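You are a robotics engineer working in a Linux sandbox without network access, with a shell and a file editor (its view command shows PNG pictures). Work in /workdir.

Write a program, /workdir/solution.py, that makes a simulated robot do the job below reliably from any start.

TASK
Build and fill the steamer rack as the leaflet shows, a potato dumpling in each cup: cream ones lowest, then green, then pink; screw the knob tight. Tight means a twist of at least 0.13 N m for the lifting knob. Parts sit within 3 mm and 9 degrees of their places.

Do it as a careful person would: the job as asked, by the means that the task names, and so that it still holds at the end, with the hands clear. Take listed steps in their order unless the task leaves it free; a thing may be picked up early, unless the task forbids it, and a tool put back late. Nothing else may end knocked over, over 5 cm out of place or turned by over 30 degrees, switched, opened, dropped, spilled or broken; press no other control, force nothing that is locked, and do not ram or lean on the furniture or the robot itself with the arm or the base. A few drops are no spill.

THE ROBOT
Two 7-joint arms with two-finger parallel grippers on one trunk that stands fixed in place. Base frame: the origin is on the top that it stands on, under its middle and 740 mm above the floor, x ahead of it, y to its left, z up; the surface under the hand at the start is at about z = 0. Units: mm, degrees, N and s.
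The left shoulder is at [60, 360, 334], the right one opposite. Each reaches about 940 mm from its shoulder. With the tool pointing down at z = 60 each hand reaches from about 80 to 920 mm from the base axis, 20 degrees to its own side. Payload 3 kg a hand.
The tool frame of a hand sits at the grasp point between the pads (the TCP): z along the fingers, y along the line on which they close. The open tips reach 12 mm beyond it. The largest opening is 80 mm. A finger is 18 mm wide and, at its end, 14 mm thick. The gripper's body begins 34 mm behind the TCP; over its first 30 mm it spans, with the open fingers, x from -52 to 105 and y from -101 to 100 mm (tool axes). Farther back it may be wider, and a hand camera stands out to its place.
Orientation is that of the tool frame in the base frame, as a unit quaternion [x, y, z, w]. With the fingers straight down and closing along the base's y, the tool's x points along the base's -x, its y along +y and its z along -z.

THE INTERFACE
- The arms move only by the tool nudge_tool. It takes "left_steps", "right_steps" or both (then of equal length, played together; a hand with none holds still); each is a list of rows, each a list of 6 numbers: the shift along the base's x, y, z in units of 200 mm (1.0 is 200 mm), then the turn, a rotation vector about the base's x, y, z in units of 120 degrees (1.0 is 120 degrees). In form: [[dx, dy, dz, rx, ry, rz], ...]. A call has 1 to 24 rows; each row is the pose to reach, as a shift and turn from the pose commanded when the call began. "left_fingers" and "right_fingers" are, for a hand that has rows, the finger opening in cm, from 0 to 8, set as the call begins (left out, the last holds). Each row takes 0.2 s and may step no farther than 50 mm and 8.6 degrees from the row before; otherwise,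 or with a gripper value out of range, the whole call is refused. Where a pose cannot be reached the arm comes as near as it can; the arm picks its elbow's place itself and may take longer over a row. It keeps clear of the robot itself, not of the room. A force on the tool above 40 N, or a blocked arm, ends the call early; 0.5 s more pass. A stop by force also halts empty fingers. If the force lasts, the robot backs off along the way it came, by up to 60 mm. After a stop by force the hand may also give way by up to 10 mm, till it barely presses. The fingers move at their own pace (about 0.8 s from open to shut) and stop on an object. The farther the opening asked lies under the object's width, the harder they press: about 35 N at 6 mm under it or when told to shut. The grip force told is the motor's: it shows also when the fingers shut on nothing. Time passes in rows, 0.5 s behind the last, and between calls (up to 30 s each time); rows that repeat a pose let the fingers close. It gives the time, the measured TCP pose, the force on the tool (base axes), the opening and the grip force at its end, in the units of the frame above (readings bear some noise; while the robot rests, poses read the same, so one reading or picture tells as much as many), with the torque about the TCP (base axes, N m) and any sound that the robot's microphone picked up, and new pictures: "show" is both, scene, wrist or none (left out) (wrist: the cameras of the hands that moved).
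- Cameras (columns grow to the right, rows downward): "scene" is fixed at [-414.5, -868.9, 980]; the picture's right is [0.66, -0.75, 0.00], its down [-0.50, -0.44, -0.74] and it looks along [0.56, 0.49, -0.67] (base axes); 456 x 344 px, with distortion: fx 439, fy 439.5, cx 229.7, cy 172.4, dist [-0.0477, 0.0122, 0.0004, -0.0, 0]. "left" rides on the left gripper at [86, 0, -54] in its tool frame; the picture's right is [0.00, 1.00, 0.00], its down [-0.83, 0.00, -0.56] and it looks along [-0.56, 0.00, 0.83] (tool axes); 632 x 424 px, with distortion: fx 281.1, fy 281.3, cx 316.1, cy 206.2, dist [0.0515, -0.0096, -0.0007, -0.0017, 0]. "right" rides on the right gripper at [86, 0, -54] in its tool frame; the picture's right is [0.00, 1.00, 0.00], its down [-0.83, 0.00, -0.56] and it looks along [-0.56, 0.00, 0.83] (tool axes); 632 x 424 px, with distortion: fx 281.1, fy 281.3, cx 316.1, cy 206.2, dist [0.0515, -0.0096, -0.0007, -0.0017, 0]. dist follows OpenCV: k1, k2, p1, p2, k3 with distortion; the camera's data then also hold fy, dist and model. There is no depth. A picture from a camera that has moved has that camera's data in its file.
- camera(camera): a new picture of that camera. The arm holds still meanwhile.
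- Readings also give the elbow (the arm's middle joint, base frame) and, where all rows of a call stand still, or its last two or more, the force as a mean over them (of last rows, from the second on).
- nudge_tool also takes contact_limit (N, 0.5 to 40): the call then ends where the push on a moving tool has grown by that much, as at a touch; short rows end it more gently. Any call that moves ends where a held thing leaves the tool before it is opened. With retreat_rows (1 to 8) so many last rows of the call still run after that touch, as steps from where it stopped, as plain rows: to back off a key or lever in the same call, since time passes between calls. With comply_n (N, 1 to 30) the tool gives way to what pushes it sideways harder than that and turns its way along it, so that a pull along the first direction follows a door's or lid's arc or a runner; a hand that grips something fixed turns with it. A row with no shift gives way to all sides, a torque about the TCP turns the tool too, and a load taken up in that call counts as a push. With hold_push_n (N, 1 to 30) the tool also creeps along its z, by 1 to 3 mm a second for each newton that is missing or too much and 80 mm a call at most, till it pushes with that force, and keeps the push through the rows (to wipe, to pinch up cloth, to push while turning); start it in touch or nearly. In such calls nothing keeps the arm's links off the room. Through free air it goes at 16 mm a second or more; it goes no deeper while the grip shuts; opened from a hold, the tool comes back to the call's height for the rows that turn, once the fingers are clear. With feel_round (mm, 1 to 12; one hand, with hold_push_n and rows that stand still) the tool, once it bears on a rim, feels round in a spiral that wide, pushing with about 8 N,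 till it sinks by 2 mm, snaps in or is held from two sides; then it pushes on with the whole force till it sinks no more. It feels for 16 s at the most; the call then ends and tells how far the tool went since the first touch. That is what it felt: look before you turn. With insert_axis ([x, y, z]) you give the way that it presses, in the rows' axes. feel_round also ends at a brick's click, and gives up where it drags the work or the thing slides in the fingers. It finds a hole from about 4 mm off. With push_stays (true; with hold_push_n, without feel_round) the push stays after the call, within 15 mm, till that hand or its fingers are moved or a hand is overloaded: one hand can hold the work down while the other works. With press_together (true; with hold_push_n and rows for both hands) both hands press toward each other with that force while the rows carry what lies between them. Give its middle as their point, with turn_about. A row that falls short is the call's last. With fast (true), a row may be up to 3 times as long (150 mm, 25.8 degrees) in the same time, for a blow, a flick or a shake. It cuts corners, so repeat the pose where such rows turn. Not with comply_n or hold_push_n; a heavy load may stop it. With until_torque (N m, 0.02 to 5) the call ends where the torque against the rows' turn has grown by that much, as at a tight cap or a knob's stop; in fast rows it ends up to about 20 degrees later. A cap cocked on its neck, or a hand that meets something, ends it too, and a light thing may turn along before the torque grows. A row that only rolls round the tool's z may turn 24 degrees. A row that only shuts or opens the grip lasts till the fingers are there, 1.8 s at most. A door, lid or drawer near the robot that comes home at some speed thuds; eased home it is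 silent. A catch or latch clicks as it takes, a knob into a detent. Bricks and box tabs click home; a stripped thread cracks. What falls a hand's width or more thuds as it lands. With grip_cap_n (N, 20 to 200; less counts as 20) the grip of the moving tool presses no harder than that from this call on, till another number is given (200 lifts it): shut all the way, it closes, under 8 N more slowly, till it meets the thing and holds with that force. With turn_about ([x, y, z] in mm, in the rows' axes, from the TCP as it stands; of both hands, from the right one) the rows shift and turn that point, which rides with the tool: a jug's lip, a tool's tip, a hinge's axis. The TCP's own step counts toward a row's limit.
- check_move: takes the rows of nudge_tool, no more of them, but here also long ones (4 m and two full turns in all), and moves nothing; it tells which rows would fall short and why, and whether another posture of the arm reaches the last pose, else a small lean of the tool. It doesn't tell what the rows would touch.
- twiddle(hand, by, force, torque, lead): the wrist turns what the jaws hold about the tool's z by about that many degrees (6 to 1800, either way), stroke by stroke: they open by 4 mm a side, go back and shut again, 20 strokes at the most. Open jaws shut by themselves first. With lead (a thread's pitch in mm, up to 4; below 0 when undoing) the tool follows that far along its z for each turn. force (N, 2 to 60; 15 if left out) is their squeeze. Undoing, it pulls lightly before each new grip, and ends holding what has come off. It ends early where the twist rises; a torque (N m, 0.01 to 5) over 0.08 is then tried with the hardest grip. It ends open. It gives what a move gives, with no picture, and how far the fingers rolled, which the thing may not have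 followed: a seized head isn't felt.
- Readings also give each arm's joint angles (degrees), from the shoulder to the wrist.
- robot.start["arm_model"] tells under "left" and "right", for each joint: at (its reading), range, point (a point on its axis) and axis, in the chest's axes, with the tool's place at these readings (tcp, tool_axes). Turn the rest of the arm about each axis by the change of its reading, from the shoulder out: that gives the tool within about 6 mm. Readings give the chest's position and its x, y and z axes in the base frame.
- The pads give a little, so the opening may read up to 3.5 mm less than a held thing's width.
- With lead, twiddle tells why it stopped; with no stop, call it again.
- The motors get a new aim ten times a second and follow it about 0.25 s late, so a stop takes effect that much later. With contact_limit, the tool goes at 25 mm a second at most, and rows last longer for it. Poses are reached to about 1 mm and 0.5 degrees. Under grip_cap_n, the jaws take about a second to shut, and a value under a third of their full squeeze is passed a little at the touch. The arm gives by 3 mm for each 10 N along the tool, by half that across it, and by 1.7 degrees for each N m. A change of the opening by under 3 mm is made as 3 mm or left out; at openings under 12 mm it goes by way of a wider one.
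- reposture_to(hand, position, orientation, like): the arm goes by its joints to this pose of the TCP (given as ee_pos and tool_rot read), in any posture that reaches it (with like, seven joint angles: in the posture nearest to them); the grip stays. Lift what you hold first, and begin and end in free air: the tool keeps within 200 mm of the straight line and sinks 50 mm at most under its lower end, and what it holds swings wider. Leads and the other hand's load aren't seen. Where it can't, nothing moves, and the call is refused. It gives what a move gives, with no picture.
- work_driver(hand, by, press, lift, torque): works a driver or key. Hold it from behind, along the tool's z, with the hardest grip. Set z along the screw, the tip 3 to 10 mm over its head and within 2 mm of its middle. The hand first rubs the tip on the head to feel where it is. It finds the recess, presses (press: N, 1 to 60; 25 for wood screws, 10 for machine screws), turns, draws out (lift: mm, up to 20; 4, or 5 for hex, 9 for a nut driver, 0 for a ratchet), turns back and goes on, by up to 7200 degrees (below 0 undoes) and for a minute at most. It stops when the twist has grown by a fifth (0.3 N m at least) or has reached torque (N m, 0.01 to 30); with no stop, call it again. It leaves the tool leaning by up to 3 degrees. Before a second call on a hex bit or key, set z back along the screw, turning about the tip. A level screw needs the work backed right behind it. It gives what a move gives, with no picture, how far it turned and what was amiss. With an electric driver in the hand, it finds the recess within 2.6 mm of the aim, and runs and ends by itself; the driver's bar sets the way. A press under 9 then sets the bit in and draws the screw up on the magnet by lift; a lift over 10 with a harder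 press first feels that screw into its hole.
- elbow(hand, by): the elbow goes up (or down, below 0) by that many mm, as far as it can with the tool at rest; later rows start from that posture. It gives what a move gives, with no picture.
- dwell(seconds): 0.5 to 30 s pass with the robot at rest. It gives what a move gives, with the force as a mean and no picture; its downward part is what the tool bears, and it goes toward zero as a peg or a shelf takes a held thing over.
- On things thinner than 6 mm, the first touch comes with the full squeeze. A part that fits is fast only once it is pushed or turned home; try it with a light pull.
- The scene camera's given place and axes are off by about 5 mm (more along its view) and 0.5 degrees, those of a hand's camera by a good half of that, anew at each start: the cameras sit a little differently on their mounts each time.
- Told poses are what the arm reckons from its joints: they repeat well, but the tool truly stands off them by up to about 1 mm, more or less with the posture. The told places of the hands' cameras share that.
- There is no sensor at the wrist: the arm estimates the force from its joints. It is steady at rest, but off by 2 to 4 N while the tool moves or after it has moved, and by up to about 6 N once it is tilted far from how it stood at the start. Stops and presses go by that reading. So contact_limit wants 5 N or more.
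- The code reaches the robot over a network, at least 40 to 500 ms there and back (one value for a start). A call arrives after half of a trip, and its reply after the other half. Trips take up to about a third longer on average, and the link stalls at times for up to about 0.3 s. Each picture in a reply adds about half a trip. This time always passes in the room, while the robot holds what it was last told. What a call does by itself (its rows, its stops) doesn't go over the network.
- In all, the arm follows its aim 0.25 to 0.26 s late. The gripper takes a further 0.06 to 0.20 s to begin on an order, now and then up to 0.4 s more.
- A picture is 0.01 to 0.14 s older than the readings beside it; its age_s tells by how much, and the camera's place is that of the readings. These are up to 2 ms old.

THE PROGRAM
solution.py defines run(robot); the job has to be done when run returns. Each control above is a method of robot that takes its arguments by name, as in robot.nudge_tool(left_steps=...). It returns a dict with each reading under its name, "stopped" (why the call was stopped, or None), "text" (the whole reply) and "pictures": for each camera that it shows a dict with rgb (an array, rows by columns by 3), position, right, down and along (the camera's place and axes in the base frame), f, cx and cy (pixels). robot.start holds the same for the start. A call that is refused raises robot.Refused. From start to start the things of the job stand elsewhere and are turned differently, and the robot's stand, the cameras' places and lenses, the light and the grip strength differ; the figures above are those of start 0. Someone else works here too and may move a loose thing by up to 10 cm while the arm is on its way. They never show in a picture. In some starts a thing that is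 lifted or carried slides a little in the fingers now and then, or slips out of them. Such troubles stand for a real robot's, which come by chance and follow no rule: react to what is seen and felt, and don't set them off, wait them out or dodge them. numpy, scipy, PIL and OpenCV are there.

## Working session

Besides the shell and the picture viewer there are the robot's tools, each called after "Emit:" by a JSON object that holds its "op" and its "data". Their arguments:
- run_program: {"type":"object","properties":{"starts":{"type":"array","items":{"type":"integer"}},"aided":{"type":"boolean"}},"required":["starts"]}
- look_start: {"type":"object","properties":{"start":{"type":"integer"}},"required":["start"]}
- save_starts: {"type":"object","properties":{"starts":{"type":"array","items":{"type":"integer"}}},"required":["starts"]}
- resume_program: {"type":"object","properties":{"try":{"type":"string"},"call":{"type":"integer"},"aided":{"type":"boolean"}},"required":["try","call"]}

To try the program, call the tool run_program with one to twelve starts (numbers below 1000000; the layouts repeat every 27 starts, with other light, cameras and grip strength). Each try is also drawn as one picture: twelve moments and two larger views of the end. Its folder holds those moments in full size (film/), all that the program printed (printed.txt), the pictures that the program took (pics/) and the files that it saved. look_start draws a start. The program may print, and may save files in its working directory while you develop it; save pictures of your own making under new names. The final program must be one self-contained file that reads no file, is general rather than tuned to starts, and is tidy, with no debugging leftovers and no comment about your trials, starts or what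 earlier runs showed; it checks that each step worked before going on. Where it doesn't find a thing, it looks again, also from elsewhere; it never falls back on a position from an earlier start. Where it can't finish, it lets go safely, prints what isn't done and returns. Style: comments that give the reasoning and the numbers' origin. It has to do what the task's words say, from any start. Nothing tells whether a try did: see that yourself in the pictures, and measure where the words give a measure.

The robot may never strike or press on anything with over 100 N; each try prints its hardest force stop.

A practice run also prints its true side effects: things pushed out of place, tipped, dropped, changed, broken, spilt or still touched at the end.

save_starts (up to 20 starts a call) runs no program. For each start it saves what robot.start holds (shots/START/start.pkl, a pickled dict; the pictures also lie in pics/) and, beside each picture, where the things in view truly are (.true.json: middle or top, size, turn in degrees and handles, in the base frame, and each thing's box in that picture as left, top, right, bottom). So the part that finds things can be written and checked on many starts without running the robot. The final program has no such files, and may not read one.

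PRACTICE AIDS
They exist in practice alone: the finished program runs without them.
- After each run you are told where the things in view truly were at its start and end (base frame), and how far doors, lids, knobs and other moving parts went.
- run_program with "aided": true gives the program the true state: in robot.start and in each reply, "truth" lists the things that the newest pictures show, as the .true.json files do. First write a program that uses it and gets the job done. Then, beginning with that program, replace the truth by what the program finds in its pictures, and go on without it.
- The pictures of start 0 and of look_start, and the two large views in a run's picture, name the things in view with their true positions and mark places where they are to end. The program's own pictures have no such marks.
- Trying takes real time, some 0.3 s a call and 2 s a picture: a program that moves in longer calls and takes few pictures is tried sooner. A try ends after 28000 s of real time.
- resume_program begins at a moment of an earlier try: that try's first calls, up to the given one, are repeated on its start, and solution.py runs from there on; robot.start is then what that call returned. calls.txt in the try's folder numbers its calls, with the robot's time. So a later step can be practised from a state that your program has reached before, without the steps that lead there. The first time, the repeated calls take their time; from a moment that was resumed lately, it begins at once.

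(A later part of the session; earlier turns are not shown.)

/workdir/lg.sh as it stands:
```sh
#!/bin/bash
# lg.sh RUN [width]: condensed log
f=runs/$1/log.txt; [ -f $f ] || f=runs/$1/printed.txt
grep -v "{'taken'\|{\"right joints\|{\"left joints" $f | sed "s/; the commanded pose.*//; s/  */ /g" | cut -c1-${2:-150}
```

```bash
cd /workdir; cat src/30_find.py | head -c 29000
```

```text
# ---------------------------------------------------------------- finding things
# Tints counted from the table's blue: steel has a warmth of 0.15 to 0.4, wood and
# dumplings over 0.5. Greenness is about -0.04 for wood, 0 for steel, 0.09 for cream,
# 0.47 for green and -0.43 for pink dumplings.

def on_table(point):
    """Whether this lies ahead of the robot's bases and within the table's edges."""
    return 60 < point[0] < BACK_WALL - 30 and -830 < point[1] < 425


def not_table(view, table):
    """1 where a pixel shows anything but the table; NaN behind the fingers."""
    warmth = view.tints(table)[..., 0]
    glare = view.log.min(2) > np.log(235)
    return np.where(view.free > 0, (warmth > 0.1) | glare, np.nan).astype(np.float32)


def ring_mean(image, inner, outer):
    """Mean of the known pixels in a ring round each pixel, and the share that is known."""
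    r = np.hypot(*(np.indices((2 * int(outer) + 3,) * 2) - int(outer) - 1))
    kernel = ((r >= inner) & (r <= outer)).astype(np.float32)
    kernel /= kernel.sum()
    known = cv2.filter2D(np.isfinite(image).astype(np.float32), -1, kernel,
                         borderType=cv2.BORDER_CONSTANT)
    total = cv2.filter2D(np.nan_to_num(image), -1, kernel, borderType=cv2.BORDER_CONSTANT)
    return total / np.maximum(known, 1e-3), known


def peaks(score, least, spacing):
    """Rows and columns of the local maxima over `least`, the best first."""
    score = np.nan_to_num(score, nan=-9).astype(np.float32)
    tops = np.argwhere((score >= cv2.dilate(score, np.ones((5, 5)))) & (score > least))
    kept = []
    for top in sorted(tops, key=lambda t: -score[tuple(t)]):
        if all(np.hypot(*(top - k)) > spacing for k in kept):
            kept.append(top)
    return [tuple(k) for k in kept]


def vertex(before, at, after):
    """Where the parabola through three samples peaks, from the middle one."""
    return np.clip((before - after) / np.minimum(2 * (before - 2 * at + after), -1e-9), -1, 1)


def below_camera(view, z):
    """Middle and half width of the square at height z that the picture covers best."""
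    middle = view.on_level(view.K[:2, 2], z)[0]
    return middle, min(1.1 * np.linalg.norm(middle - view.eye), 480)


def edge_points(view, image, points, normals, reach):
    """Slides each point along its normal to where the image rises most steeply.
    Returns the moved points of those that met an edge."""
    steps = np.linspace(-reach, reach, 41)
    line = points[:, None] + steps[:, None] * normals[:, None]
    values = cv2.GaussianBlur(look_up(image, view.project(line)), (7, 1), 1.2)
    rise = np.nan_to_num(np.gradient(values, axis=1))
    rows, k = np.arange(len(points)), rise[:, 1:-1].argmax(1) + 1
    best = rise[rows, k]
    shift = steps[k] + vertex(rise[rows, k - 1], best, rise[rows, k + 1]) * reach / 20
    met = view.sees(line).all(1) & (best > 0.3 * np.median(best)) & (abs(shift) < 0.9 * reach)
    return (points + shift[:, None] * normals)[met], met


def fit_circle(view, image, centre, radius, reach):
    """The level circle near the given one across which the image rises outwards:
    its centre, its radius and the share of its outline that agrees."""
    normals = ring(1, 0, 72)
    centre, share = np.array(centre, float), 0.0
    for span in (reach, reach * 0.6):
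        found, _ = edge_points(view, image, centre + radius * normals, normals, span)
        if len(found) < 18:
            return centre, radius, 0.0
        fit = least_squares(lambda x: np.hypot(*(found[:, :2] - x[:2]).T) - x[2],
                            [*centre[:2], radius], loss="cauchy", f_scale=reach / 12)
        centre[:2], radius = fit.x[:2], fit.x[2]
        share = np.sum(abs(fit.fun) < reach / 5) / len(normals)
    return centre, radius, share


def find_discs(view, table, kinds, least=0.62):
    """Discs against the table's blue. `kinds` maps a name to the radius and height of its
    rim; the result lists (name, centre), the clearest first."""
    step, found = 1.5, []
    steel = not_table(view, table) * (view.tints(table)[..., 0] < 0.55)
    for name, (radius, z) in kinds.items():
        flat, points = view.flat(steel, *below_camera(view, z), step)
        inner, known = ring_mean(flat, (radius - 5) / step, radius / step)
        outer, _ = ring_mean(flat, (radius + 2.5) / step, (radius + 7) / step)
        score = np.where(known > 0.7, inner - outer, 0)
        found += [(score[k], name, points[k]) for k in peaks(score, least, 60 / step)]
    kept = []
    for _, name, centre in sorted(found, key=lambda disc: -disc[0]):
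        if all(apart(centre, other) > 50 for _, other in kept):
            kept.append((name, centre))
    return kept


def colour_mask(tints, kind):
    """Where the tints are those of a small thing of this kind."""
    warmth, green = tints[..., 0], tints[..., 1]
    if kind not in COLOURS:
        # The board's dark grain is no warmer than steel, but redder.
        return (warmth > 0.1) & (warmth < 0.55) & (warmth / 2 - green < 0.23)
    if kind == "cream":
        return (warmth > 0.48) & (green > 0.025) & (green < 0.22)
    return (warmth > 0.4) & (green > 0.22 if kind == "green" else green < -0.22)


def colour_share(view, table, middle, kind):
    """How much of the place round this point has the colour of a small thing of this kind."""
    return colour_mask(look_up(view.tints(table), view.project(middle + ring(10, 0, 12))), kind).mean()


def find_dumplings(view, table, support=None):
    """Colour and middle of the underside of each dumpling. Unless `support` tells the height
    that they lie on, it is the table's where that shows round them, and else the board's."""
    tints, solid, found = view.tints(table), not_table(view, table), []
    for colour in COLOURS:
        mask = (colour_mask(tints, colour) & (view.free > 0)).astype(np.uint8)
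        mask = cv2.morphologyEx(mask, cv2.MORPH_OPEN, disc_kernel(7))
        depth = cv2.distanceTransform(mask, cv2.DIST_L2, 5)
        for row, column in peaks(depth, 5, 10):
            z = support
            if z is None:
                around = [column, row] + ring(1.45 * depth[row, column], 0, 36)[:, :2]
                z = 0.0 if np.sum(look_up(solid, around) < 0.5) > 14 else BOARD_TOP
            guess = view.on_level([column, row], z + DUMPLING_H / 2)[0]
            radius = depth[row, column] * np.linalg.norm(guess - view.eye) / view.K[0, 0]
            if (10 < radius < 30 and on_table(guess)
                    and all(apart(guess, other) > 15 for _, other in found)):
                middle = fit_dumpling(view, tints, guess, colour)
                if (middle is not None and all(apart(middle, other) > 15 for _, other in found)
                        and view.frames(middle + ring(1.3 * DUMPLING_R, 0, 8))):
                    found.append((colour, at_height(middle, z)))
    return found


def fit_dumpling(view, tints, guess, colour):
    """The middle of a dumpling of this colour near the guess and at its height, or None.
    Stretched in z it is a ball, which the rays through its outline touch."""
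    stretch, middle = np.array([1, 1, 2 * DUMPLING_R / DUMPLING_H]), guess

    def misses(x, rays):
        to_middle = (at_height(x, guess[2]) - view.eye) * stretch
        return np.linalg.norm(np.cross(rays, to_middle), axis=1) - x[2]

    for reach in (9.0, 5.0, 3.5):
        core = np.median(look_up(tints, view.project(middle + ring(7, 0, 12)), 0), axis=0)
        # Neither shade nor a neighbour's reflection has quite the colour of its core.
        unlike = cv2.magnitude(tints[..., 0] - float(core[0]), 3 * (tints[..., 1] - float(core[1])))
        across = np.linalg.svd([(middle - view.eye) * stretch])[2][1:]
        normals = ring(1, 0, 48)[:, :2] @ across / stretch
        outline, _ = edge_points(view, unlike, middle + (DUMPLING_R - 0.5) * normals, normals, reach)
        if len(outline) < 10 or not colour_mask(core, colour):
            return None
        rays = (outline - view.eye) * stretch
        fit = least_squares(misses, [*middle[:2], DUMPLING_R], loss="cauchy", f_scale=reach / 7,
                            args=[rays / np.linalg.norm(rays, axis=1, keepdims=True)])
        middle = at_height(fit.x, guess[2])
    beyond = look_up(unlike, view.project(middle + 1.2 * (outline - middle)))
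    is_round = np.sum((abs(fit.fun) < 1.3) & (beyond > 0.17)) > max(0.55 * len(outline), 11)
    return middle if is_round and 0.8 < fit.x[2] / DUMPLING_R < 1.15 else None


def find_tubes(view, middle, half):
    """Centres of tube ends that face up in this level square: a dark bore in a bright ring."""
    grey, points = view.flat(np.where(view.free > 0, view.grey, np.nan), middle, half, 1.0)
    bore, known = ring_mean(grey, 0, 4.5)
    smooth = blur(grey, 0.8)
    rim = np.sort([np.roll(smooth, np.round(d[:2]).astype(int), (0, 1))
                   for d in ring(9.3, 0, 16)], axis=0)[1]
    found = []
    for k in peaks(np.where(known > 0.95, rim - bore, 0), 0.4, 15):
        centre, radius, share = fit_circle(view, view.light, points[k], TUBE_BORE, 3.0)
        if share > 0.7 and abs(radius - TUBE_BORE) < 1.3:
            found.append(centre)
    return found


def fit_tube(view, top):
    """Middle of a standing tube's upper end within 6 mm of this point, or None."""
    end, clearness = fit_rings(view, top, (TUBE_BORE, TUBE_R), 6)
    bore, wall = (look_up(view.grey, view.project(end + ring(r, 0, 24))) for r in (4.5, 9.4))
    say('   rings', end - top, clearness, np.percentile(wall, 20) - np.median(bore))
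    if clearness < 1.5 or np.percentile(wall, 20) - np.median(bore) < 0.2:
        return None
    return view.on_level(view.project(end), top[2])[0]


def tube_shows(view, top):
    """Whether the post passes through a tube's end at this point. Seen square to a face of
    the post, the tube's wall is brighter than the face above it by 0.4 or more."""
    near = heading(bearing(view.eye - top))
    across = top + np.outer(np.linspace(-2, 2, 5), np.cross(UP, near))
    face, wall = (np.median(look_up(view.grey, view.project(across + out * near + dz * UP)))
                  for out, dz in ((POST_HALF, 3), (TUBE_R, -6)))
    say('   wall', wall - face)
    return wall - face > 0.2


def find_lumps(views, table, known, kind):
    """Patches of a small thing's colour and size that the room `known` does not explain:
    how clear each is, up to 1, and its place."""
    step, middle, votes, shades = 2.0, np.array([450.0, -200.0, 18.0]), [], []
    for view in views:
        mask = np.where(view.free > 0, colour_mask(view.tints(table), kind), np.nan).astype(np.float32)
        for corners in known.outlines():
            cv2.fillConvexPoly(mask, cv2.convexHull(view.project(corners).astype(np.int32)), np.nan)
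        vote, points = view.flat(mask, middle, 660, step)
        vote[np.linalg.norm(points - view.eye, axis=2) > 1.6 * view.eye[2]] = np.nan
        votes.append(vote)
        shades.append(view.flat(view.grey, middle, 660, step)[0] + 0 * vote)
    solid, shade = (np.ma.masked_invalid(maps).mean(0).filled(np.nan).astype(np.float32)
                    for maps in (votes, shades))
    core, around = (0, 10 / step), (24 / step, 32 / step)
    inner, shown = ring_mean(solid, *core)
    score = np.where(shown > 0.6, inner - ring_mean(solid, *around)[0], 0)
    if kind not in COLOURS:
        # The knob is darker than the table, and a tube is not.
        dark = ring_mean(shade, *core)[0] < ring_mean(shade, *around)[0] - 0.35
        score -= 0.3 * (dark != (kind == "knob"))
    return [(score[k], at_height(points[k], 0))
            for k in peaks(score, 0.3, 28 / step) if on_table(points[k])]


def outline_of(pixels, count):
    """Evenly spaced points round the pixels' convex hull, and its outward normals there."""
    hull = cv2.convexHull(pixels.astype(np.float32))[:, 0]
    hull = np.vstack([hull, hull[0]])
    run = np.r_[0, np.cumsum(np.linalg.norm(np.diff(hull, axis=0), axis=1))]
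    stations = np.linspace(0, run[-1], 2 * count + 1)
    points = np.column_stack([np.interp(stations, run, hull[:, k]) for k in (0, 1)])
    way = np.diff(points[::2], axis=0)
    return points[1::2], way[:, ::-1] * [1, -1] / (np.linalg.norm(way, axis=1, keepdims=True) + 1e-9)


def fit_outline(views, kind, guess):
    """Middle and axis of a small thing that lies anyhow within 12 mm of the guess, and how
    much its outline stands out in these views."""
    # Glints and shadows change the brightness more than the colour, so that counts half.
    images = [np.dstack([view.grey / 2, tints_of(view.log)]) for view in views]
    coarse, fine = ([np.gradient(blur(image, sigma), axis=(1, 0)) for image in images]
                    for sigma in (2.5, 1.2))
    body = skin(kind)

    def strength(slopes, middle, frame, shifts):
        total = 0
        for view, (du, dv) in zip(views, slopes):
            moves = (view.project(middle + shifts) - view.project(middle))[:, None]

            def rise(points, count):
                pixels, normals = outline_of(view.project(points @ frame.T + middle), count)
                return (look_up(du, pixels + moves, 0) * normals[:, :1]
                        + look_up(dv, pixels + moves, 0) * normals[:, 1:])

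            total = total + np.sqrt(np.linalg.norm(rise(body, 48), axis=2)).mean(1)
            for radius, z in HOLES.get(kind, ()):
                # A hole that shows 4 mm wide or more is dark all round, where a mere edge is not.
                sight = (view.eye - middle) / np.linalg.norm(view.eye - middle)
                if radius * np.sign(z) * frame[:, 2] @ sight > 2:
                    weakest = np.sort(rise(ring(radius, z, 16), 16)[..., 0])[:, :10]
                    total = total + (np.sign(weakest) * np.sqrt(abs(weakest))).mean(1) / 2
        return total

    shifts = np.stack(np.meshgrid(*[np.linspace(-12, 12, 13)] * 3), -1).reshape(-1, 3)
    fits, typical = [], []
    for tilt in np.radians(KNOB_RESTS if kind == "knob" else (0, 30, 60, 90)):
        frames = [frame_along(axis)
                  for axis in ring(np.sin(tilt), np.cos(tilt), max(round(14 * np.sin(tilt)), 1))]
        scores = np.array([strength(coarse, guess, frame, shifts) for frame in frames])
        typical.extend(scores)
        for k in np.argsort(-scores.max(1))[:3]:
            def placed(x):
                frame = spin(8 * x[3]) @ frames[k] @ turned([0, 8 * x[4] * (kind != "knob"), 0])
                return guess + shifts[scores[k].argmax()] + x[:3], frame

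            fit = minimize(lambda x: -strength(fine, *placed(x), np.zeros((1, 3)))[0], np.zeros(5),
                           method="Nelder-Mead", options={"initial_simplex": np.eye(6, 5), "xatol": 0.1})
            fits.append((-fit.fun, *placed(fit.x)))
    best, middle, frame = max(fits, key=lambda fit: fit[0])
    return middle, frame[:, 2], best / np.median(typical)


def fit_neck(view, guess):
    """Middle of the knob's underside, from the arc of its round, black neck that faces
    a slanting camera; or None."""
    normals = heading(bearing(view.eye - guess) + np.linspace(-32, 32, 17))
    found, _ = edge_points(view, view.grey, guess + NECK_R * normals, normals, 6.0)
    if len(found) < 11:
        return None
    fit = least_squares(lambda x: np.hypot(*(found[:, :2] - x).T) - NECK_R, guess[:2],
                        loss="cauchy", f_scale=0.2)
    middle = at_height(fit.x, guess[2])
    inside, outside = (np.median(look_up(view.grey, view.project(middle + r * normals)))
                       for r in (NECK_R - 2, NECK_R + 3))
    return middle if np.median(abs(fit.fun)) < 0.3 and outside - inside > 0.25 else None


def knob_gap(view, post):
    """How far the knob stands above its seat, or None if there is none on the stud. Seen from
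    the side, its black head overhangs the neck and stands out against the bright lid."""
    offsets = np.outer([1, -1], np.linspace(13, 15, 5)).reshape(-1, 1)
    seated = at_height(post, KNOB_SEAT + 7.5) + offsets * heading(bearing(view.eye - post) + 90)
    found, _ = edge_points(view, view.grey, seated + 3 * UP, np.tile(-UP, (10, 1)), 10.0)
    if len(found) < 8:
        return None
    above, below = (np.median(look_up(view.grey, view.project(found + dz * UP))) for dz in (4, -4))
    say('   gap', found[:, 2] - seated[0, 2], below - above)
    return found[:, 2].mean() - seated[0, 2] if below - above > 0.5 else None


def find_leaflet(views, table):
    """Middle, backward direction and half width of the leaflet's lower edge, or None.
    It is the first long stretch of paper that is met on the way out from the robot."""
    step, middle = 3.0, np.array([500.0, -200.0, 0.0])
    flats = [view.flat(not_table(view, table), middle, 480, step) for view in views]
    votes, points = np.array([flat for flat, _ in flats]), flats[0][1]
    paper = np.nansum(votes, 0) > 0.99 * np.isfinite(votes).sum(0)
    unseen = np.isnan(votes).all(0)
    # No part is as much as 200 mm long.
    wide = cv2.morphologyEx((paper | unseen).astype(np.uint8), cv2.MORPH_OPEN,
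                            np.ones((9, int(200 / step))), borderValue=0) & paper
    wide[(points[..., 0] < middle[0]) | (points[..., 0] > BACK_WALL - 50)] = 0
    columns = np.flatnonzero(wide.any(0))
    edge = points[wide.argmax(0)[columns], columns]
    best = None
    for angle in np.arange(-30, 30.1, 0.5) if len(edge) else ():
        depth = edge @ heading(angle)
        agree = abs(depth - depth[:, None]) < 4
        on_line = agree[agree.sum(1).argmax()]
        if best is None or on_line.sum() > len(best[1]):
            best = heading(angle), edge[on_line]
    if best is None or len(best[1]) < 120 / step:
        return None
    # Its ends are where the table shows again behind that line.
    back, edge = best
    along, inside = np.arange(-600, 600, 5.0), edge[len(edge) // 2]
    probes = inside + 25 * back + along[:, None] * np.cross(UP, back)
    bare = np.any([look_up(not_table(view, table), view.project(probes)) < 0.5 for view in views], 0)
    ends = along[bare & (along < 0)].max(initial=-600), along[bare & (along > 0)].min(initial=600)
    if np.ptp(ends) > 600:
        return None
    return inside + np.mean(ends) * np.cross(UP, back), back, np.ptp(ends) / 2


CUPS = CUP_AT * heading(np.arange(4) * 90.0 + 45)
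CUP_DOTS = np.vstack([[0, 0, 0], ring(8.0, 0, 4), ring(15.2, 0, 12)])
TRAY_DOTS = (CUPS[:, None] + CUP_DOTS).reshape(-1, 3) + DOT_Z * UP


def fit_in_cup(view, table, cup, colour):
    """The middle of the dumpling in this cup, or None."""
    middle = cup + (DOT_Z + DUMPLING_H / 2) * UP
    core = np.median(look_up(view.grey, view.project(middle + ring(7, 0, 12))))
    # The cup's wall mirrors the dumpling's colour, but at half its brightness or less;
    # so what is that dark is given the tints of plain steel.
    lit = np.clip((view.grey - core + 0.9) / 0.4, 0, 1)[..., None]
    return fit_dumpling(view, lit * view.tints(table) + (1 - lit) * np.float32([0.35, 0]), middle, colour)


def find_dots(view, origin, axes):
    """The perforations round a tray's guessed pose, as points in the plane of its dots."""
    step = 0.4
    grey, points = view.flat(view.grey, origin + axes[:, 2] * DOT_Z, 100, step, axes)
    smooth = blur(grey, 1.0 / step)
    xx, yy, xy = (cv2.Sobel(smooth, -1, *order, scale=0.25 / step ** 2)
                  for order in ((2, 0), (0, 2), (1, 1)))
    # A dot curves up in every direction; an edge or a groove does not.
    dip = np.nan_to_num((xx + yy) / 2 - np.hypot((xx - yy) / 2, xy))
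    top = (dip >= cv2.dilate(dip, np.ones((9, 9)))) & (dip > 0.03)
    i, j = np.nonzero(top[1:-1, 1:-1])
    i, j = i + 1, j + 1
    bowl = np.nan_to_num(xx + yy)
    di = vertex(bowl[i - 1, j], bowl[i, j], bowl[i + 1, j])
    dj = vertex(bowl[i, j - 1], bowl[i, j], bowl[i, j + 1])
    dots = points[i, j] + step * (di[:, None] * axes[:, 0] + dj[:, None] * axes[:, 1])
    return dots[view.sees(dots)] if len(dots) else dots


def cup_centres(dots):
    """The dots that have four others evenly round them and a ring of more beyond."""
    if len(dots) < 17:
        return np.zeros((0, 3))
    distance, index = cKDTree(dots).query(dots, 17)
    inner = distance[:, 1:5].mean(1)
    lopsided = np.linalg.norm(dots[index[:, 1:5]].mean(1) - dots, axis=1)
    outer = (abs(distance[:, 5:] / inner[:, None] - 1.9) < 0.25).sum(1)
    return dots[(abs(inner - 8) < 2) & (lopsided < 0.7) & (outer >= 8)
                & (np.ptp(distance[:, 1:5], axis=1) < 2)]


class TrayFit:
    """A tray's pose (the middle of its underside and its axes) from its perforations."""

    def __init__(self, origin, axes):
        self.origin, self.axes = np.array(origin, float), axes
        self.model = self.pixels = np.zeros((0, 3))

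    @property
    def yaw(self):
        return bearing(self.axes[:, 0])

    @property
    def tilt(self):
        return tilt_of(self.axes[:, 2])

    def solve(self, view, model, pixels, level=False):
        def placed(x):
            return self.origin + x[:3], turned(x[3:]) @ self.axes

        def misses(x):
            origin, axes = placed(x)
            stay = x[[2, 3, 4]] * (3.0 if level else 0.02)
            return np.r_[(view.project(model @ axes.T + origin) - pixels).ravel(), stay]

        self.origin, self.axes = placed(least_squares(misses, np.zeros(6), loss="soft_l1",
                                                      f_scale=0.5).x)

    def refine(self, view, level=False):
        """From a pose that is right within 3 mm; tells how many dots agree."""
        for tolerance in (3.2, 1.5, 0.7):
            dots = find_dots(view, self.origin, self.axes)
            if len(dots) < 10:
                return 0
            distance, index = cKDTree(dots).query(TRAY_DOTS @ self.axes.T + self.origin)
            near = distance < tolerance
            if near.sum() < 10:
                return 0
            self.model, self.pixels = TRAY_DOTS[near], view.project(dots[index[near]])
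            self.solve(view, self.model, self.pixels, level)
            # The 17 dots of one cup are too close together to tell the tilt.
            level = near.sum() < 22
        return len(self.model)


def fit_tray(view, origin, axes, least=24):
    """The tray within some 20 mm and 20 degrees of tilt of this pose, or None.
    One empty cup has to show whole, and at least so many dots in all."""
    dots = find_dots(view, origin, axes)
    likely = [centre for centre in cup_centres(dots)
              if abs(np.hypot(*((centre - origin) @ axes)[:2]) - CUP_AT) < 24][:5]
    # A dot near a cup's rim may pass for a cup's middle, so fewer of them are tried too.
    for centres in (np.array(some) for count in (4, 3, 2, 1) for some in combinations(likely, count)):
        # A cup's four inner dots lie along the tray's axes; the tray looks the same every 90 degrees.
        inner = dots[cKDTree(dots).query(centres, 5)[1][:, 1:]] - centres[:, None]
        turn = spin(np.angle(np.exp(4j * np.radians(bearing(inner @ axes))).sum(), deg=True) / 4)
        which = cKDTree(CUPS @ turn.T).query((centres - origin) @ axes)[1]
        if len(set(which)) < len(which):
            continue
        model = CUPS[which] + DOT_Z * UP
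        tray = TrayFit(np.mean(centres - model @ (axes @ turn).T, axis=0), axes @ turn)
        if len(centres) > 1:
            tray.solve(view, model, view.project(centres))
        if tray.refine(view, level=len(centres) < 2) >= least:
            return tray
    return None


def fit_cup(view, middle, yaw):
    """A cup's middle, known within 3.5 mm, from the few dots that show beside a held dumpling;
    the given one if they are too few."""
    model = middle + CUP_DOTS @ spin(yaw).T + DOT_Z * UP
    shifts = (find_dots(view, middle, np.eye(3))[:, None] - model).reshape(-1, 3)
    shifts = shifts[np.linalg.norm(shifts, axis=1) < 3.5]
    agree = max(np.linalg.norm(shifts[:, None] - shifts, axis=2) < 0.6, key=np.sum, default=[])
    say('   low dots', np.sum(agree), shifts[agree].mean(0) if np.sum(agree) else None)
    return middle + shifts[agree].mean(0) if np.sum(agree) >= 3 else middle


def calibrate(views, trays, mount):
    """The camera's mount that makes several views of one tray on the table agree."""
    first = trays[0]
    quarters = [np.round((t.yaw - first.yaw) / 90) * 90 for t in trays]

    def misses(x):
        out = []
        for k, (view, tray) in enumerate(zip(views, trays)):
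            # The arm's own pose is good to some 0.3 mm and 0.05 degrees from view to view.
            slack = x[10 + 6 * k:16 + 6 * k]
            view.remount(x[:6] + slack)
            points = tray.model @ spin(x[9] + quarters[k]).T + x[6:9]
            out += [(view.project(points) - tray.pixels).ravel() / 0.2,
                    slack / [0.3, 0.3, 0.3, 0.05, 0.05, 0.05]]
        return np.concatenate(out + [[x[8] / 0.5]])

    start = np.r_[mount, first.origin[:2], 0, first.yaw, np.zeros(6 * len(views))]
    fit = least_squares(misses, start, loss="soft_l1")
    for view in views:
        view.remount(fit.x[:6])
    return fit.x[:6], np.abs(fit.x[10:].reshape(-1, 6)[:, :3]).max()


def fit_square(views, centre, outlines, play):
    """Centre and yaw of concentric level squares, given as (half side, height), whose edges
    show best within `play` of this point; and how much they stand out from other yaws."""
    step, half = 0.1, 12.0
    sides = np.repeat(np.arange(4) * 90.0, 9)
    along = np.tile(np.linspace(-0.85, 0.85, 9), 4)[:, None]
    slopes = [(size, np.dstack(np.gradient(blur(np.nan_to_num(
        view.flat(view.light, at_height(centre, z), half, step)[0]), 2.0))))
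              for size, z in outlines for view in views]

    def strength(shifts, yaw):
        normals, total = heading(yaw + sides)[:, :2], 0
        for size, slope in slopes:
            edge = size * (normals + along * heading(yaw + sides + 90)[:, :2])
            at = (shifts[:, None] + edge + half) / step
            across = (look_up(slope, at[..., ::-1], 0) * normals).sum(-1)
            rooted = np.sign(across) * np.sqrt(abs(across))
            total = total + abs(rooted.reshape(len(shifts), 4, -1).mean(2)).sum(1)
        return total

    grid = np.stack(np.meshgrid(*[np.linspace(-1, 1, 9)] * 2), -1).reshape(-1, 2)
    shift, yaws, typical = np.zeros(2), np.arange(0, 90, 2.0), None
    for span in (play, play / 4):
        scores = np.array([strength(shift + span * grid, yaw) for yaw in yaws])
        turn, place = np.unravel_index(scores.argmax(), scores.shape)
        shift, yaw = shift + span * grid[place], yaws[turn]
        typical, yaws = typical or np.median(scores.max(1)), yaw + np.arange(-3, 3.1, 0.2)
    return centre + at_height(shift, 0), yaw, scores.max() / typical


def fit_rings(view, centre, radii, play):
    """Centre of concentric level circles whose edges show best within `play` of this point,
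    whatever lies behind them; and how much they stand out. Their size tells their height."""
    step = max(radii) / 80
    half = 1.2 * max(radii) + play
    flat = blur(np.nan_to_num(view.flat(view.log, centre, half, step)[0]), 1.5)
    slopes, normals = np.gradient(flat, axis=(0, 1)), ring(1, 0, 60)[:, :2]

    def strength(shifts, size):
        total = 0
        for radius in radii:
            at = (shifts[:, None] + size * radius * normals + half)[..., ::-1] / step
            across = sum(look_up(slopes[k], at, 0) * normals[:, k, None] for k in (0, 1))
            total = total + np.sqrt(np.linalg.norm(across, axis=2)).mean(1)
        return total

    grid = np.stack(np.meshgrid(*[np.linspace(-1, 1, 21)] * 2), -1).reshape(-1, 2)
    shift, size, typical = np.zeros(2), 1.0, None
    for span, growth in ((play, 0.08), (play / 8, 0.02)):
        sizes = size + growth * np.linspace(-1, 1, 11)
        scores = np.array([strength(shift + span * grid, s) for s in sizes])
        which, place = np.unravel_index(scores.argmax(), scores.shape)
        shift, size, typical = shift + span * grid[place], sizes[which], typical or np.median(scores)
    return view.eye + (centre + at_height(shift, 0) - view.eye) / size, scores.max() / typical


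def fit_hole(view, centre):
    """Centre and yaw of the dark square hole near this point of a hub's top, or None."""
    grey, points = view.flat(view.grey, centre, 26, 0.4)
    inner, outer = ring_mean(grey, 0, 5 / 0.4)[0], ring_mean(grey, 8.5 / 0.4, 11.5 / 0.4)[0]
    for k in peaks(outer - inner, 0.3, 20)[:2]:
        place, yaw, clearness = fit_square([view], points[k], [(HOLE_HALF, centre[2])], 2.4)
        if clearness > 1.15:
            return place, yaw
    return None


def find_studs(view, guess, reach):
    """Where the stud's face may be, within reach of the guess: a light disc in a dark chamfer."""
    step = 0.2
    grey, points = view.flat(view.grey, at_height(guess, POST_TOP), reach + 3, step)
    face, known = ring_mean(grey, 0, 1.5 / step)
    smooth = blur(grey, 1.0)
    chamfer = np.sort([np.roll(smooth, np.round(d[:2] / step).astype
```

```bash
cd /workdir; ./lg.sh 070_start182 170 | wc; ./lg.sh 070_start182 170 | head -150
```

```text
    392    3755   17013
 lumps knob 0.8 0.99 [ 530. -262. 0.]
 lumps knob 0.8 1.0 [ 530. -262. 0.]
 post [0. 0.4 0. ] -13.83
# 0 tray call 29 pic 9 t 43.1 cpu 8
 inspected knob [ 529.19 -269.32 13.57] [-0.81 -7.32 -2.43] 0.0 2.98 010 011 012
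 stand [ 385.7 -216.25 0. ] [ 405.19 -213.48 0. ] 36.83 37.3 [ 385.7 -216.25 168. 76.17 0. 0. ] 8.0
 post [-0.3 -0.5 0. ] 0.05
# 1 tray call 61 pic 16 t 94.0 cpu 11
 inspected knob [ 529.2 -269.55 13.51] [ 0.02 -0.23 -2.49] 0.0 2.84 017 018 019
 regrip knob [ 529.2 -269.55 0. ] [0. 0. 1.] [ 528.77 -269.98 20.68 45. -25. 0. ] 6.0
 grip [ 528.77 -269.98 20.68 45. -25. 0. ] [-0.07 0.38 0.42] 34.6 44.0
 aside [ 522.86 -441.61 0. ] 72.91 [ 522.37 -441.5 21.11 25. -25. 0. ] 11.0
# 2 tray call 86 pic 19 t 144.4 cpu 14
 inspected knob [ 522.17 -439.7 13.41] [-0.61 1.36 -2.59] 0.0 3.1 020 021 022
 post [ 0.1 -0.1 0. ] -0.11
 seen tray [472.69 -6.89 0.03] [ 0.31 -0.45 0.03] -2.1
 grip [472.8 -3.9 22. 87.9 -45. 0. ] [-0.3 0.3 -0.1] 24.1 44.5
 in hand [-0.33 0.05 -0.14] [-0.04 -0.12 0.08]
 lowest [ 408. -212.88 97.04 23.09 -44.86 0.23] 51
 ! 120 nudge_tool 196.8 {'stopped': 'stopped in row 14 (right hand): the held thing left the tool
Looking again: a move was cut short: stopped in row 14 (right hand): the held thing left the tool
# 3 tray call 120 pic 27 t 196.8 cpu 19
 post [ 0. -0.1 0. ] 0.07
 seated [-7.98 43.79 -9.92] 29.95 5.56
 lumps knob 0.8 1.0 [ 520. -440. 0.]
# 4 tray call 146 pic 35 t 223.5 cpu 23
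 inspected knob [ 522.23 -439.76 13.6 ] [ 2.23 0.24 -2.4 ] 0.0 3.02 036 037 038
 post [-0.2 0. 0. ] -0.3
 seen tray [ 436.95 -116.84 7.4 ] [-0.33 0.92 7.4 ] -36.78
 seen tray [ 437. -116.65 7.39] [ 0.05 0.19 -0. ] -36.95
 grip [ 438.81 -114.25 29.39 53.05 -45. 0. ] [-0.21 0.15 -0.19] 24.3 44.5
 in hand [-0.07 -0.05 -0.15] [-5.18 2.15 0.03]
Looking again: the hand has no room at the post
# 5 tray call 181 pic 44 t 278.3 cpu 28
 aside [477.19 57.19 0. ] 23.91 [477.48 58.24 23.96 75. -40. 0. ] 11.0
 post [0.1 0. 0. ] 0.31
 seated
 lumps knob 0.8 1.0 [ 518. -442. 0.]
# 6 tray call 220 pic 52 t 330.5 cpu 32
 inspected knob [ 522.28 -439.59 13.66] [ 4.28 2.41 -2.34] 0.0 3.18 053 054 055
 post [0. 0.1 0. ] -0.2
 seen tray [246.34 -22.07 0.06] [0.93 0.87 0.06] -3.15
 grip [246.51 -19.07 22. 86.85 -45. 0. ] [-0.11 -0.13 0.5 ] 24.1 44.0
 in hand [-0.15 -0.09 0.11] [-0.2 -0.13 -0.08]
 lowest [ 403.85 -211.38 97.4 112.76 -45.06 0.17] 51
 in hand [0.01 0.02 0.02] [-0.01 0.07 -0.02]
 in hand [-0.01 -0. 0.03] [ 0.06 -0.01 -0. ]
 stud [array([ 0.15, -0.55, 189. ])] [ 0.5 -0.42 176.95]
 in hand [-0.15 0.29 -0.02] [1.08 0.46 0.15]
 wiggled [ -0.6 0.43 168.23] [-1.3 1.1 1.1]
 lowered [ 0.1 0.03 76.73] [-4. 5.2 1.7]
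 seated [-0.13 -0.23 -0.18] 0.02 0.01
# 7 tube call 274 pic 64 t 425.6 cpu 38
 rings [ 0.51 -0.8 1.5 ] 2.25 0.42
 seen tube [ 217.58 -199.77 28. ] [ 0.52 -0.45 28. ] 0.0
 grip [ 217.58 -194.77 23. 90. -38. 0. ] [0.12 0.07 0.2 ] 21.8 44.1
 rings 2.03
 in hand [-0.06 -0.13 -0.38] [0. 0. 0.]
 lowest [ 406.99 -209.8 98.58 69.81 -38.15 -0.07] 33
 rings 2.01
 in hand [-0.09 -0.03 0.76] [0. 0. 0.]
 rings 2.09
 in hand [ 0.05 -0.2 1.13] [0. 0. 0.]
 stud [array([ -0.42, -0.15, 189. ])] [ -0.07 -0.54 178.12]
 rings 2.22
 in hand [0. 0.06 0. ] [0. 0. 0.]
 wiggled [ -0.23 0.54 168.63] [-0.4 0.4 1.9]
 lowered [ 0.37 -0.06 74.83] [-0.6 0.8 2.3]
 wall 0.6
# 8 cream call 306 pic 70 t 481.0 cpu 41
 margins [7.49 7.77 7.7 6.62]
 plan 0 [ 299.98 -585.42 10. ] [ 299.39 -585.27 33.06 -15. -25. 0. ] [ 421.97 -171.18 53.38 30. -25. 0. ]
 seen cream [ 301.5 -585.97 10. ] [ 1.52 -0.55 0. ] 0.0
 loose 36.95 36.9 0.7
 grip [ 300.91 -585.82 33.06 -15. -25. 0. ] [ 0.49 -0.18 1.04] 36.2 1.6
 in hand [-0.54 0.25 0. ] [0. 0. 0.]
 in hand [-0.17 -0.23 0. ] [0. 0. 0.]
 dots [ 0.06 -0.23 3.3 ]
 in hand [-0.26 -0.31 0. ] [0. 0. 0.]
 low dots 7 [0.12 0.3 0. ]
 placed [-0.25 0.26 17.8 ]
# 9 cream call 345 pic 75 t 552.6 cpu 46
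 margins [7.41 7.7 6.62]
 plan 2 [ 228.23 -581.44 10. ] [ 227.64 -581.28 33.06 -15. -25. 0. ] [ 386.58 -258.09 53.38 -75. -25. 0. ]
 seen cream [ 229.66 -582.08 10. ] [ 1.43 -0.64 0. ] 0.0
 loose 36.95 36.9 0.8
 grip [ 229.08 -581.92 33.06 -15. -25. 0. ] [ 0.52 0.52 -0.16] 36.2 1.1
 in hand [-0.55 0.89 0. ] [0. 0. 0.]
 in hand [-0.46 -0.23 0. ] [0. 0. 0.]
 dots [0.62 0.41 3.3 ]
 in hand [-0.06 -0.11 -0. ] [0. 0. 0.]
 low dots 7 [ 0.22 -0.57 0. ]
 placed [ 0.67 0. 17.8 ]
# 10 cream call 378 pic 80 t 613.2 cpu 50
 margins [7.41 6.39]
 plan 1 [ 371.44 -589.33 10. ] [ 370.84 -589.22 33.06 -10. -25. 0. ] [ 361.02 -197.42 53.38 120. -25. 0. ]
 seen cream [ 373.54 -589.93 10. ] [ 2.1 -0.6 0. ] 0.0
 grip [ 372.94 -589.83 33.06 -10. -25. 0. ] [ 0.46 -0.07 0.84] 37.0 1.0
 in hand [-0.5 0.18 0. ] [0. 0. 0.]
 in hand [-0.02 -0.04 0. ] [0. 0. 0.]
 dots [ 0.54 -0.02 3.3 ]
 in hand [-0.12 -0.12 0. ] [0. 0. 0.]
 low dots 7 [-0.23 0.11 0. ]
 placed [-0.16 0.14 17.8 ]
# 11 cream call 403 pic 85 t 656.4 cpu 53
 margins [6.39]
 plan 3 [ 235.99 -445.21 10. ] [ 236.43 -445.64 33.22 -45. -35. 0. ] [ 449.09 -232.44 53.69 20. -35. 0. ]
 seen cream [ 237.13 -445.79 10. ] [ 1.14 -0.58 0. ] 0.0
 grip [ 237.57 -446.22 33.22 -45. -35. 0. ] [0.53 0.02 0.08] 37.3 0.7
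 in hand [ 0.72 -0.2 0. ] [0. 0. 0.]
 in hand [-0.15 0.01 0. ] [0. 0. 0.]
 dots [0.42 0.05 3.3 ]
 in hand [-0.27 -0.01 -0. ] [0. 0. 0.]
 low dots 3 [-0.15 0.19 0. ]
 placed [ 0.43 -0.64 17.8 ]
 cups {0, 1, 2, 3} {0, 1, 2, 3} []
 in cup 0 135 [ 0.26 0.1 13.5 ] 1.0 0.98 092
 in cup 1 135 [ 0.13 -0.11 13.5 ] 1.0 0.61 093
 in cup 2 135 [ 0.78 -0.02 13.5 ] 1.0 0.51 094
 in cup 3 135 [ 0.54 0.28 13.5 ] 1.0 0.44 095
# 12 tray call 451 pic 95 t 737.9 cpu 56
 post [0.4 0.4 0. ] -0.22
 seen tray [477.42 56.85 -0.11] [-0.49 0.29 -0.11] -15.33
 grip [478.21 59.75 22. 74.67 -45. 0. ] [ 0.69 -0.15 0.7 ] 24.1 43.8
 in hand [0.66 0.01 0.16] [-0.07 -0.02 -0.15]
 lowest [ 404. -211.73 95.55 113.18 -44.84 0.47] 3
 in hand [-0.01 -0.01 0. ] [ 0.06 -0.07 0.01]
 in hand [ 0.01 0. -0.01] [-0.02 0.01 -0.01]
 stud [array([ 0.15, -0.18, 189. ])] [ 0.28 0.01 177.13]
 in hand [ 0.01 -0.04 -0. ] [-0.14 -0.04 0.02]
 wiggled [ -0.06 0.46 168.32] [-1.8 1.8 1.7]
 lowered [ 0.04 0.26 73.92] [-1.5 0. 0.9]
 seated [-0.27 -0.1 -0.16] 0.05 0.03
# 13 tube call 487 pic 104 t 794.0 cpu 59
 rings [ 0.22 0.14 -3.18] 2.45 2.02
 seen tube [ 271.82 -212.84 28. ] [ 0.53 -0.15 28. ] 0.0
 grip [ 268.75 -210.27 22. 140. -45. 0. ] [ 0.75 -0.33 0.7 ] 22.1 43.6
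 rings 2.26
 in hand [ 0.31 -0.18 0.39] [0. 0. 0.]
 lowest [ 404.1 -211.15 110.31 109.89 -45.25 0.14] 0
 rings 2.18
 in hand [ 0.09 -0.07 0.39] [0. 0. 0.]
 rings 2.14
 in hand [ 0.05 -0.08 0.77] [0. 0. 0.]
 stud [array([ -0.18, 0.04, 189. ])] [ 0.56 0.32 177.55]
 rings 2.19
 in hand [-0.1 0.14 -0.78] [0. 0. 0.]
 wiggled [ -0.31 0.62 166.99] [-1.9 0.9 1.5]
 lowered [ 0.19 -0.68 88.89] [0. 1.4 4.3]
 wall 0.55
```

```bash
cd /workdir; cat src/30_find.py | tail -c +29000; cat src/40_room.py
```

```text
e(int), (0, 1))
                       for d in ring(2.45, 0, 16)], axis=0)[10]
    found = []
    for k in peaks(np.where(known > 0.95, face - chamfer, 0), 0.03, 3 / step)[:8]:
        centre, radius, share = fit_circle(view, -view.light, points[k], STUD_FACE_R, 0.9)
        if share > 0.5 and abs(radius - STUD_FACE_R) < 0.4 and apart(centre, guess) < reach:
            found.append(centre)
    return found


def post_edges(yaw, lowest):
    """The edges of the post's top as pairs of ends. The square's chamfer is 1.4 mm wide and
    2.5 mm high; long edges come in halves, since what lies behind them may change."""
    squares = [ring(half * np.sqrt(2), z, 4) @ spin(yaw + 45).T for half, z in (
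        (POST_HALF, lowest), (POST_HALF, POST_SHOULDER - 1), (POST_HALF - 1.4, POST_SHOULDER + 1.5))]
    long = [squares[:2]] + [(square, np.roll(square, 1, 0)) for square in squares[1:]]
    halves = [(end, (a + b) / 2) for a, b in long for end in (a, b)]
    face = ring(STUD_FACE_R, POST_TOP, 8)
    return np.vstack([np.stack(pair, 1)
                      for pair in halves + [squares[1:], (face, np.roll(face, 1, 0))]])


def post_strength(view, centres, yaws, lowest):
    """For each yaw and centre, how well the post's edges show."""
    du, dv = np.gradient(blur(view.log, 1.0), axis=(1, 0))
    scores = []
    for yaw in yaws:
        edges = post_edges(yaw, lowest)
        middles, eye = edges.mean(1), view.eye - centres.mean(0)
        sight = (middles + np.linspace(0.02, 0.5, 49)[:, None, None] * (eye - middles)) @ spin(yaw)
        x, y, z = np.moveaxis(abs(sight), 2, 0)
        hidden = (((np.maximum(x, y) < POST_HALF - 0.2) & (z < POST_SHOULDER - 1))
                  | ((np.hypot(x, y) < 3.3) & (z < POST_TOP - 1))).any(0)
        a, b = np.moveaxis(view.project(centres[:, None, None] + edges[~hidden]), 2, 0)
        way = (b - a) / np.linalg.norm(b - a, axis=2, keepdims=True)
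        across = np.mean([look_up(du, uv, 0) * way[..., 1:] - look_up(dv, uv, 0) * way[..., :1]
                          for uv in np.linspace(a, b, 11)[1::2]], axis=0)
        scores.append(np.sqrt(np.linalg.norm(across, axis=2)).mean(1))
    return np.array(scores)


def fit_post(views, guess, seat):
    """Place and yaw of the post within 8 mm of the guess, from views of its top from several
    sides, or None. Only the true post is seen in the same place from two of them."""
    centre, yaws = at_height(guess, 0), np.arange(0, 90, 5.0)
    for span, count in ((8.0, 33), (0.5, 11)):
        steps = np.linspace(-span, span, count)
        centres = centre + np.stack(np.meshgrid(steps, steps, [0]), -1).reshape(-1, 3)
        scores = np.array([post_strength(view, centres, yaws, max(seat + 2, 140)) for view in views])
        turn, place = np.unravel_index(scores.sum(0).argmax(), scores.shape[1:])
        centre, yaw = centres[place], yaws[turn]
        alone = np.linalg.norm(centres[scores[:, turn].argmax(1)] - centre, axis=1)
        if np.sum(alone < 0.8) < 2:
            return None
        yaws = yaw + np.arange(-3, 3.1, 0.5)
    # The long, clear edges that face a camera give the truest yaw.
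    along = np.linspace(-3.6, 3.6, 15)
    for _ in range(2):
        slants = []
        for view, side in product(views, yaw + np.arange(4) * 90):
            if abs(wrap(bearing(view.eye - centre) - side)) < 68:
                edge = (at_height(centre, POST_SHOULDER - 1) + (POST_HALF - 0.1) * heading(side)
                        + along[:, None] * heading(side + 90))
                found, met = edge_points(view, -view.light, edge, heading(np.full(15, side)), 0.9)
                if met.sum() > 11:
                    slants.append(-np.polyfit(along[met], (found - centre) @ heading(side), 1)[0])
        yaw += np.degrees(np.median(slants)) if slants else 0
    return centre, yaw
# ---------------------------------------------------------------- the arm in the room

def finger_boxes(opening):
    """Both fingers as boxes (low and high corner) in the tool's frame: tip, slant, root."""
    boxes = []
    for x, y0, y1, z0, z1 in ((9, 0, 15, -7, 12), (10, 8, 21, -16, -7), (10.5, 11, 27, -36, -16)):
        for side in (1, -1):
            ys = sorted([side * (opening / 2 + y0), side * (opening / 2 + y1)])
            boxes.append([[-x, ys[0], z0], [x, ys[1], z1]])
    return np.array(boxes, float)


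def box_corners(low, high):
    return np.where(np.indices((2, 2, 2)).reshape(3, -1).T, high, low)


def prism(outline, y0, y1, step):
    """Points on the mantle of a prism along the tool's y with this outline in x and z."""
    corners = np.array(outline, float)
    rim = np.vstack([np.linspace(a, b, int(np.linalg.norm(b - a) / step) + 1, endpoint=False)
                     for a, b in zip(corners, np.roll(corners, -1, 0))])
    return np.array([[x, y, z] for x, z in rim
                     for y in np.linspace(y0, y1, int((y1 - y0) / step) + 2)])


# The hand's body in the tool's frame, measured in pictures of it.
HAND_BODY = np.vstack([
    prism([(23, -34), (32, -60), (32, -75), (-32, -75), (-32, -60), (-23, -34)], -101, 101, 7),
    prism([(33, -85), (33, -160), (-33, -160), (-33, -85)], -95, 95, 12),
    prism([(-25, -44), (-25, -84), (-52, -84), (-52, -44)], -16, 16, 7),
    prism([(73, -63), (91.5, -50), (104.5, -69), (86, -82)], -13, 13, 6),
    prism([(31, -84), (73, -66), (80, -76), (31, -94)], -6, 6, 7),
    *[ring(46, z, 36) for z in range(-107, -170, -10)]])


def depth_below(points, pitch):
    """How far these points of the tool's frame reach below the TCP at this pitch."""
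    return -(points @ axes_of(pose(UP, 0, pitch))[2]).min()


def hand_points(opening):
    fingers = [prism([(low[0], low[2]), (high[0], low[2]), (high[0], high[2]), (low[0], high[2])],
                     low[1], high[1], 6.5) for low, high in finger_boxes(opening)]
    return np.vstack(fingers + [HAND_BODY])


SHOULDER = np.array([60.0, -360.0, 334.0])
LAST_JOINT = np.radians(np.arange(-204, 115, 4.0))


def posture(poses):
    """For each pose: degrees left to the nearest joint limit, the elbow, the wrist, and the
    wrist's axis towards the forearm's side piece.

    The links' lengths and the limits are those of robot.start["arm_model"]. For each angle
    of the last joint the rest follows in closed form; the arm likes its elbow high."""
    def dot(a, b):
        return (a * b).sum(-1)

    x, y, z = (axes_of(poses)[:, None, :, k] for k in range(3))
    crank = np.sin(LAST_JOINT)[:, None] * y - np.cos(LAST_JOINT)[:, None] * x
    wrist = poses[:, None, :3] - 207 * z - 88 * crank
    span = wrist - SHOULDER
    a, b = 316 * 384 - 82.5 ** 2, 82.5 * (316 + 384)
    with np.errstate(invalid="ignore"):
        q4 = np.arctan2(b, a) + np.arccos((dot(span, span) - 316 ** 2 - 384 ** 2 - 2 * 82.5 ** 2)
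                                          / (2 * np.hypot(a, b)))
        along = 316 * np.cos(q4) + 82.5 * np.sin(q4) + 384
        aside = 82.5 * np.cos(q4) - 316 * np.sin(q4) - 82.5
        q6 = (np.arctan2(dot(span, crank), dot(span, z)) % (2 * np.pi)
              - np.arccos(along / np.hypot(dot(span, z), dot(span, crank))))
        forearm = np.cos(q6)[..., None] * z + np.sin(q6)[..., None] * crank
        offset = (span - along[..., None] * forearm) / aside[..., None]
        q2 = np.arccos(np.cos(q4) * forearm[..., 2] - np.sin(q4) * offset[..., 2])
        q5 = np.arccos(np.clip(dot(np.cross(forearm, offset), np.cross(crank, z)), -1, 1))
    q2, q4, q5, q6 = np.degrees([q2, q4, q5, q6])
    slack = np.nan_to_num(np.min([99 - q2, 174 - q4, 164 - q5, q6 + 33, 179 - q6], 0), nan=-90)
    elbow = np.nan_to_num(wrist - 384 * forearm + 82.5 * offset)
    rows, best = np.arange(len(poses)), (elbow[..., 2] + 40 * np.minimum(slack, 6)).argmax(1)
    # A limit that is only avoided by swinging the elbow far down counts as reached.
    sunk = elbow[..., 2].max(1) - elbow[rows, best, 2]
    # With the hand bent back past the forearm's line, the wrist may flip to its other side.
    straight = (np.nan_to_num(q6[rows, best]) + 12) / 2
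    spare = np.min([slack[rows, best], (110 - sunk) / 10, straight], 0)
    # The last joint's range, as a yaw from the direction in which the arm reaches.
    turn = poses[:, 3] - bearing(poses[:, :3] - SHOULDER)
    return (np.min([spare, turn + 115, 195 - turn], 0), elbow[rows, best], wrist[rows, best],
            np.cross(crank, z)[rows, best])


class Room:
    """What the arm has to miss: upright columns (x, y, radius, top), the leaning leaflet and
    the back wall. As nothing overhangs, a clear pose can be reached and left straight from above."""

    def __init__(self, columns, leaflet, shunned=()):
        # The bases of both arms, and the foot and the pole of the mast between them.
        robot = [[60, -360, 85, 400], [60, 360, 95, 700], [0, 0, 85, 125], [-10, 0, 30, 900]]
        self.columns = np.array([*robot, *columns], float)
        self.leaflet, self.shunned = leaflet, shunned

    def gap(self, points, enough, own_base=True):
        """Each point's distance from the nearest obstacle but the table, up to `enough`."""
        gap = np.minimum(BACK_WALL - points[:, 0], float(enough))
        low, high = points.min(0) - enough, points.max(0) + enough
        for x, y, radius, top in self.columns[0 if own_base else 1:]:
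            if top > low[2] and low[0] - radius < x < high[0] + radius \
                    and low[1] - radius < y < high[1] + radius:
                side, over = np.hypot(points[:, 0] - x, points[:, 1] - y) - radius, points[:, 2] - top
                gap = np.minimum(gap, np.where((side > 0) & (over > 0), np.hypot(side, over),
                                               np.maximum(side, over)))
        if self.leaflet is not None:
            # It leans back by 30 degrees or more and is under 300 mm high.
            middle, back, half = self.leaflet
            behind, along = (points - middle) @ back, (points - middle) @ np.cross(UP, back)
            gap = np.minimum(gap, np.max([0.5 * points[:, 2] - 0.87 * behind, abs(along) - half,
                                          points[:, 2] - 300], 0))
        return gap

    def outlines(self):
        """Each obstacle as points round it, as far as it lies under a surveying camera."""
        for x, y, radius, top in self.columns:
            yield np.vstack([ring(radius + 2, z, 24) for z in (0, min(top, 250))]) + [x, y, 0]
        if self.leaflet is not None:
            middle, back, half = self.leaflet
            yield np.array([middle + behind * back + side * (half + 6) * np.cross(UP, back) + z * UP
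                            for behind, z in ((-6, 0), (150, 260), (250, 0)) for side in (1, -1)])

    def clearance(self, poses, points, enough=12.0):
        """For each pose, the least gap of these points of the tool's frame and of the forearm;
        far below zero where the arm does not reach."""
        out = np.full(len(poses), -99.0)
        if not len(poses):
            return out
        spare, elbows, wrists, sides = posture(poses)
        for k in np.flatnonzero(spare > 0.5):
            axes = axes_of(poses[k])
            # Wrist and forearm as balls of 62 mm; the side piece stands out to 130 mm.
            neck = poses[k, :3] - np.outer([190, 230], axes[:, 2])
            forearm = np.linspace(wrists[k], elbows[k], 9)[:5]
            links = np.vstack([neck, forearm, forearm + 35 * sides[k], forearm + 70 * sides[k]])
            # Where the wrist is sideways is less sure than where the hand is, so its gap counts less.
            arm = (self.gap(links, 62 + 4 * enough, own_base=False).min() - 62) / 4
            out[k] = min(arm, links[:, 2].min() - 62,
                         self.gap(points @ axes.T + poses[k, :3], enough).min())
        return out


YAWS = np.arange(-170, 270, 5.0)


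def poses_for(point, held, yaws, pitch):
    """The poses at these yaws that bring the tool frame's point `held` to `point`."""
    poses = np.array([pose(point, yaw, pitch) for yaw in yaws])
    poses[:, :3] -= axes_of(poses) @ held
    return poses


def margins_of(poses, room, points, rise, enough=12.0):
    """Each pose's margin: the lesser of the clearance in mm and the degrees that the joints
    have to spare, there and up to `rise` above it. And the sum of the two."""
    spare = np.min([posture(lifted(poses, dz))[0] for dz in np.linspace(0, rise, 4)], 0)
    clearance = np.full(len(poses), -99.0)
    clearance[spare > 0] = room.clearance(poses[spare > 0], points, enough)
    margin = np.minimum(clearance, spare)
    # A pose like one that has failed is tried again only where nothing else will do.
    for failed in room.shunned:
        alike = (abs(poses - failed) < [20, 20, 70, 18, 8, 20]).all(1)
        margin[alike] = np.minimum(margin[alike], 2.1 + margin[alike] / 100)
    return margin, clearance + spare


def best_of(poses, room, points, rise, enough=12.0):
    """The pose with the widest margin, and that margin."""
    margin, both = margins_of(poses, room, points, rise, enough)
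    turn = poses[:, 3] - bearing(poses[:, :3] - SHOULDER)
    best = np.argmax(margin + both / 8 - abs(turn - 30) / 150)
    return poses[best], margin[best]
```

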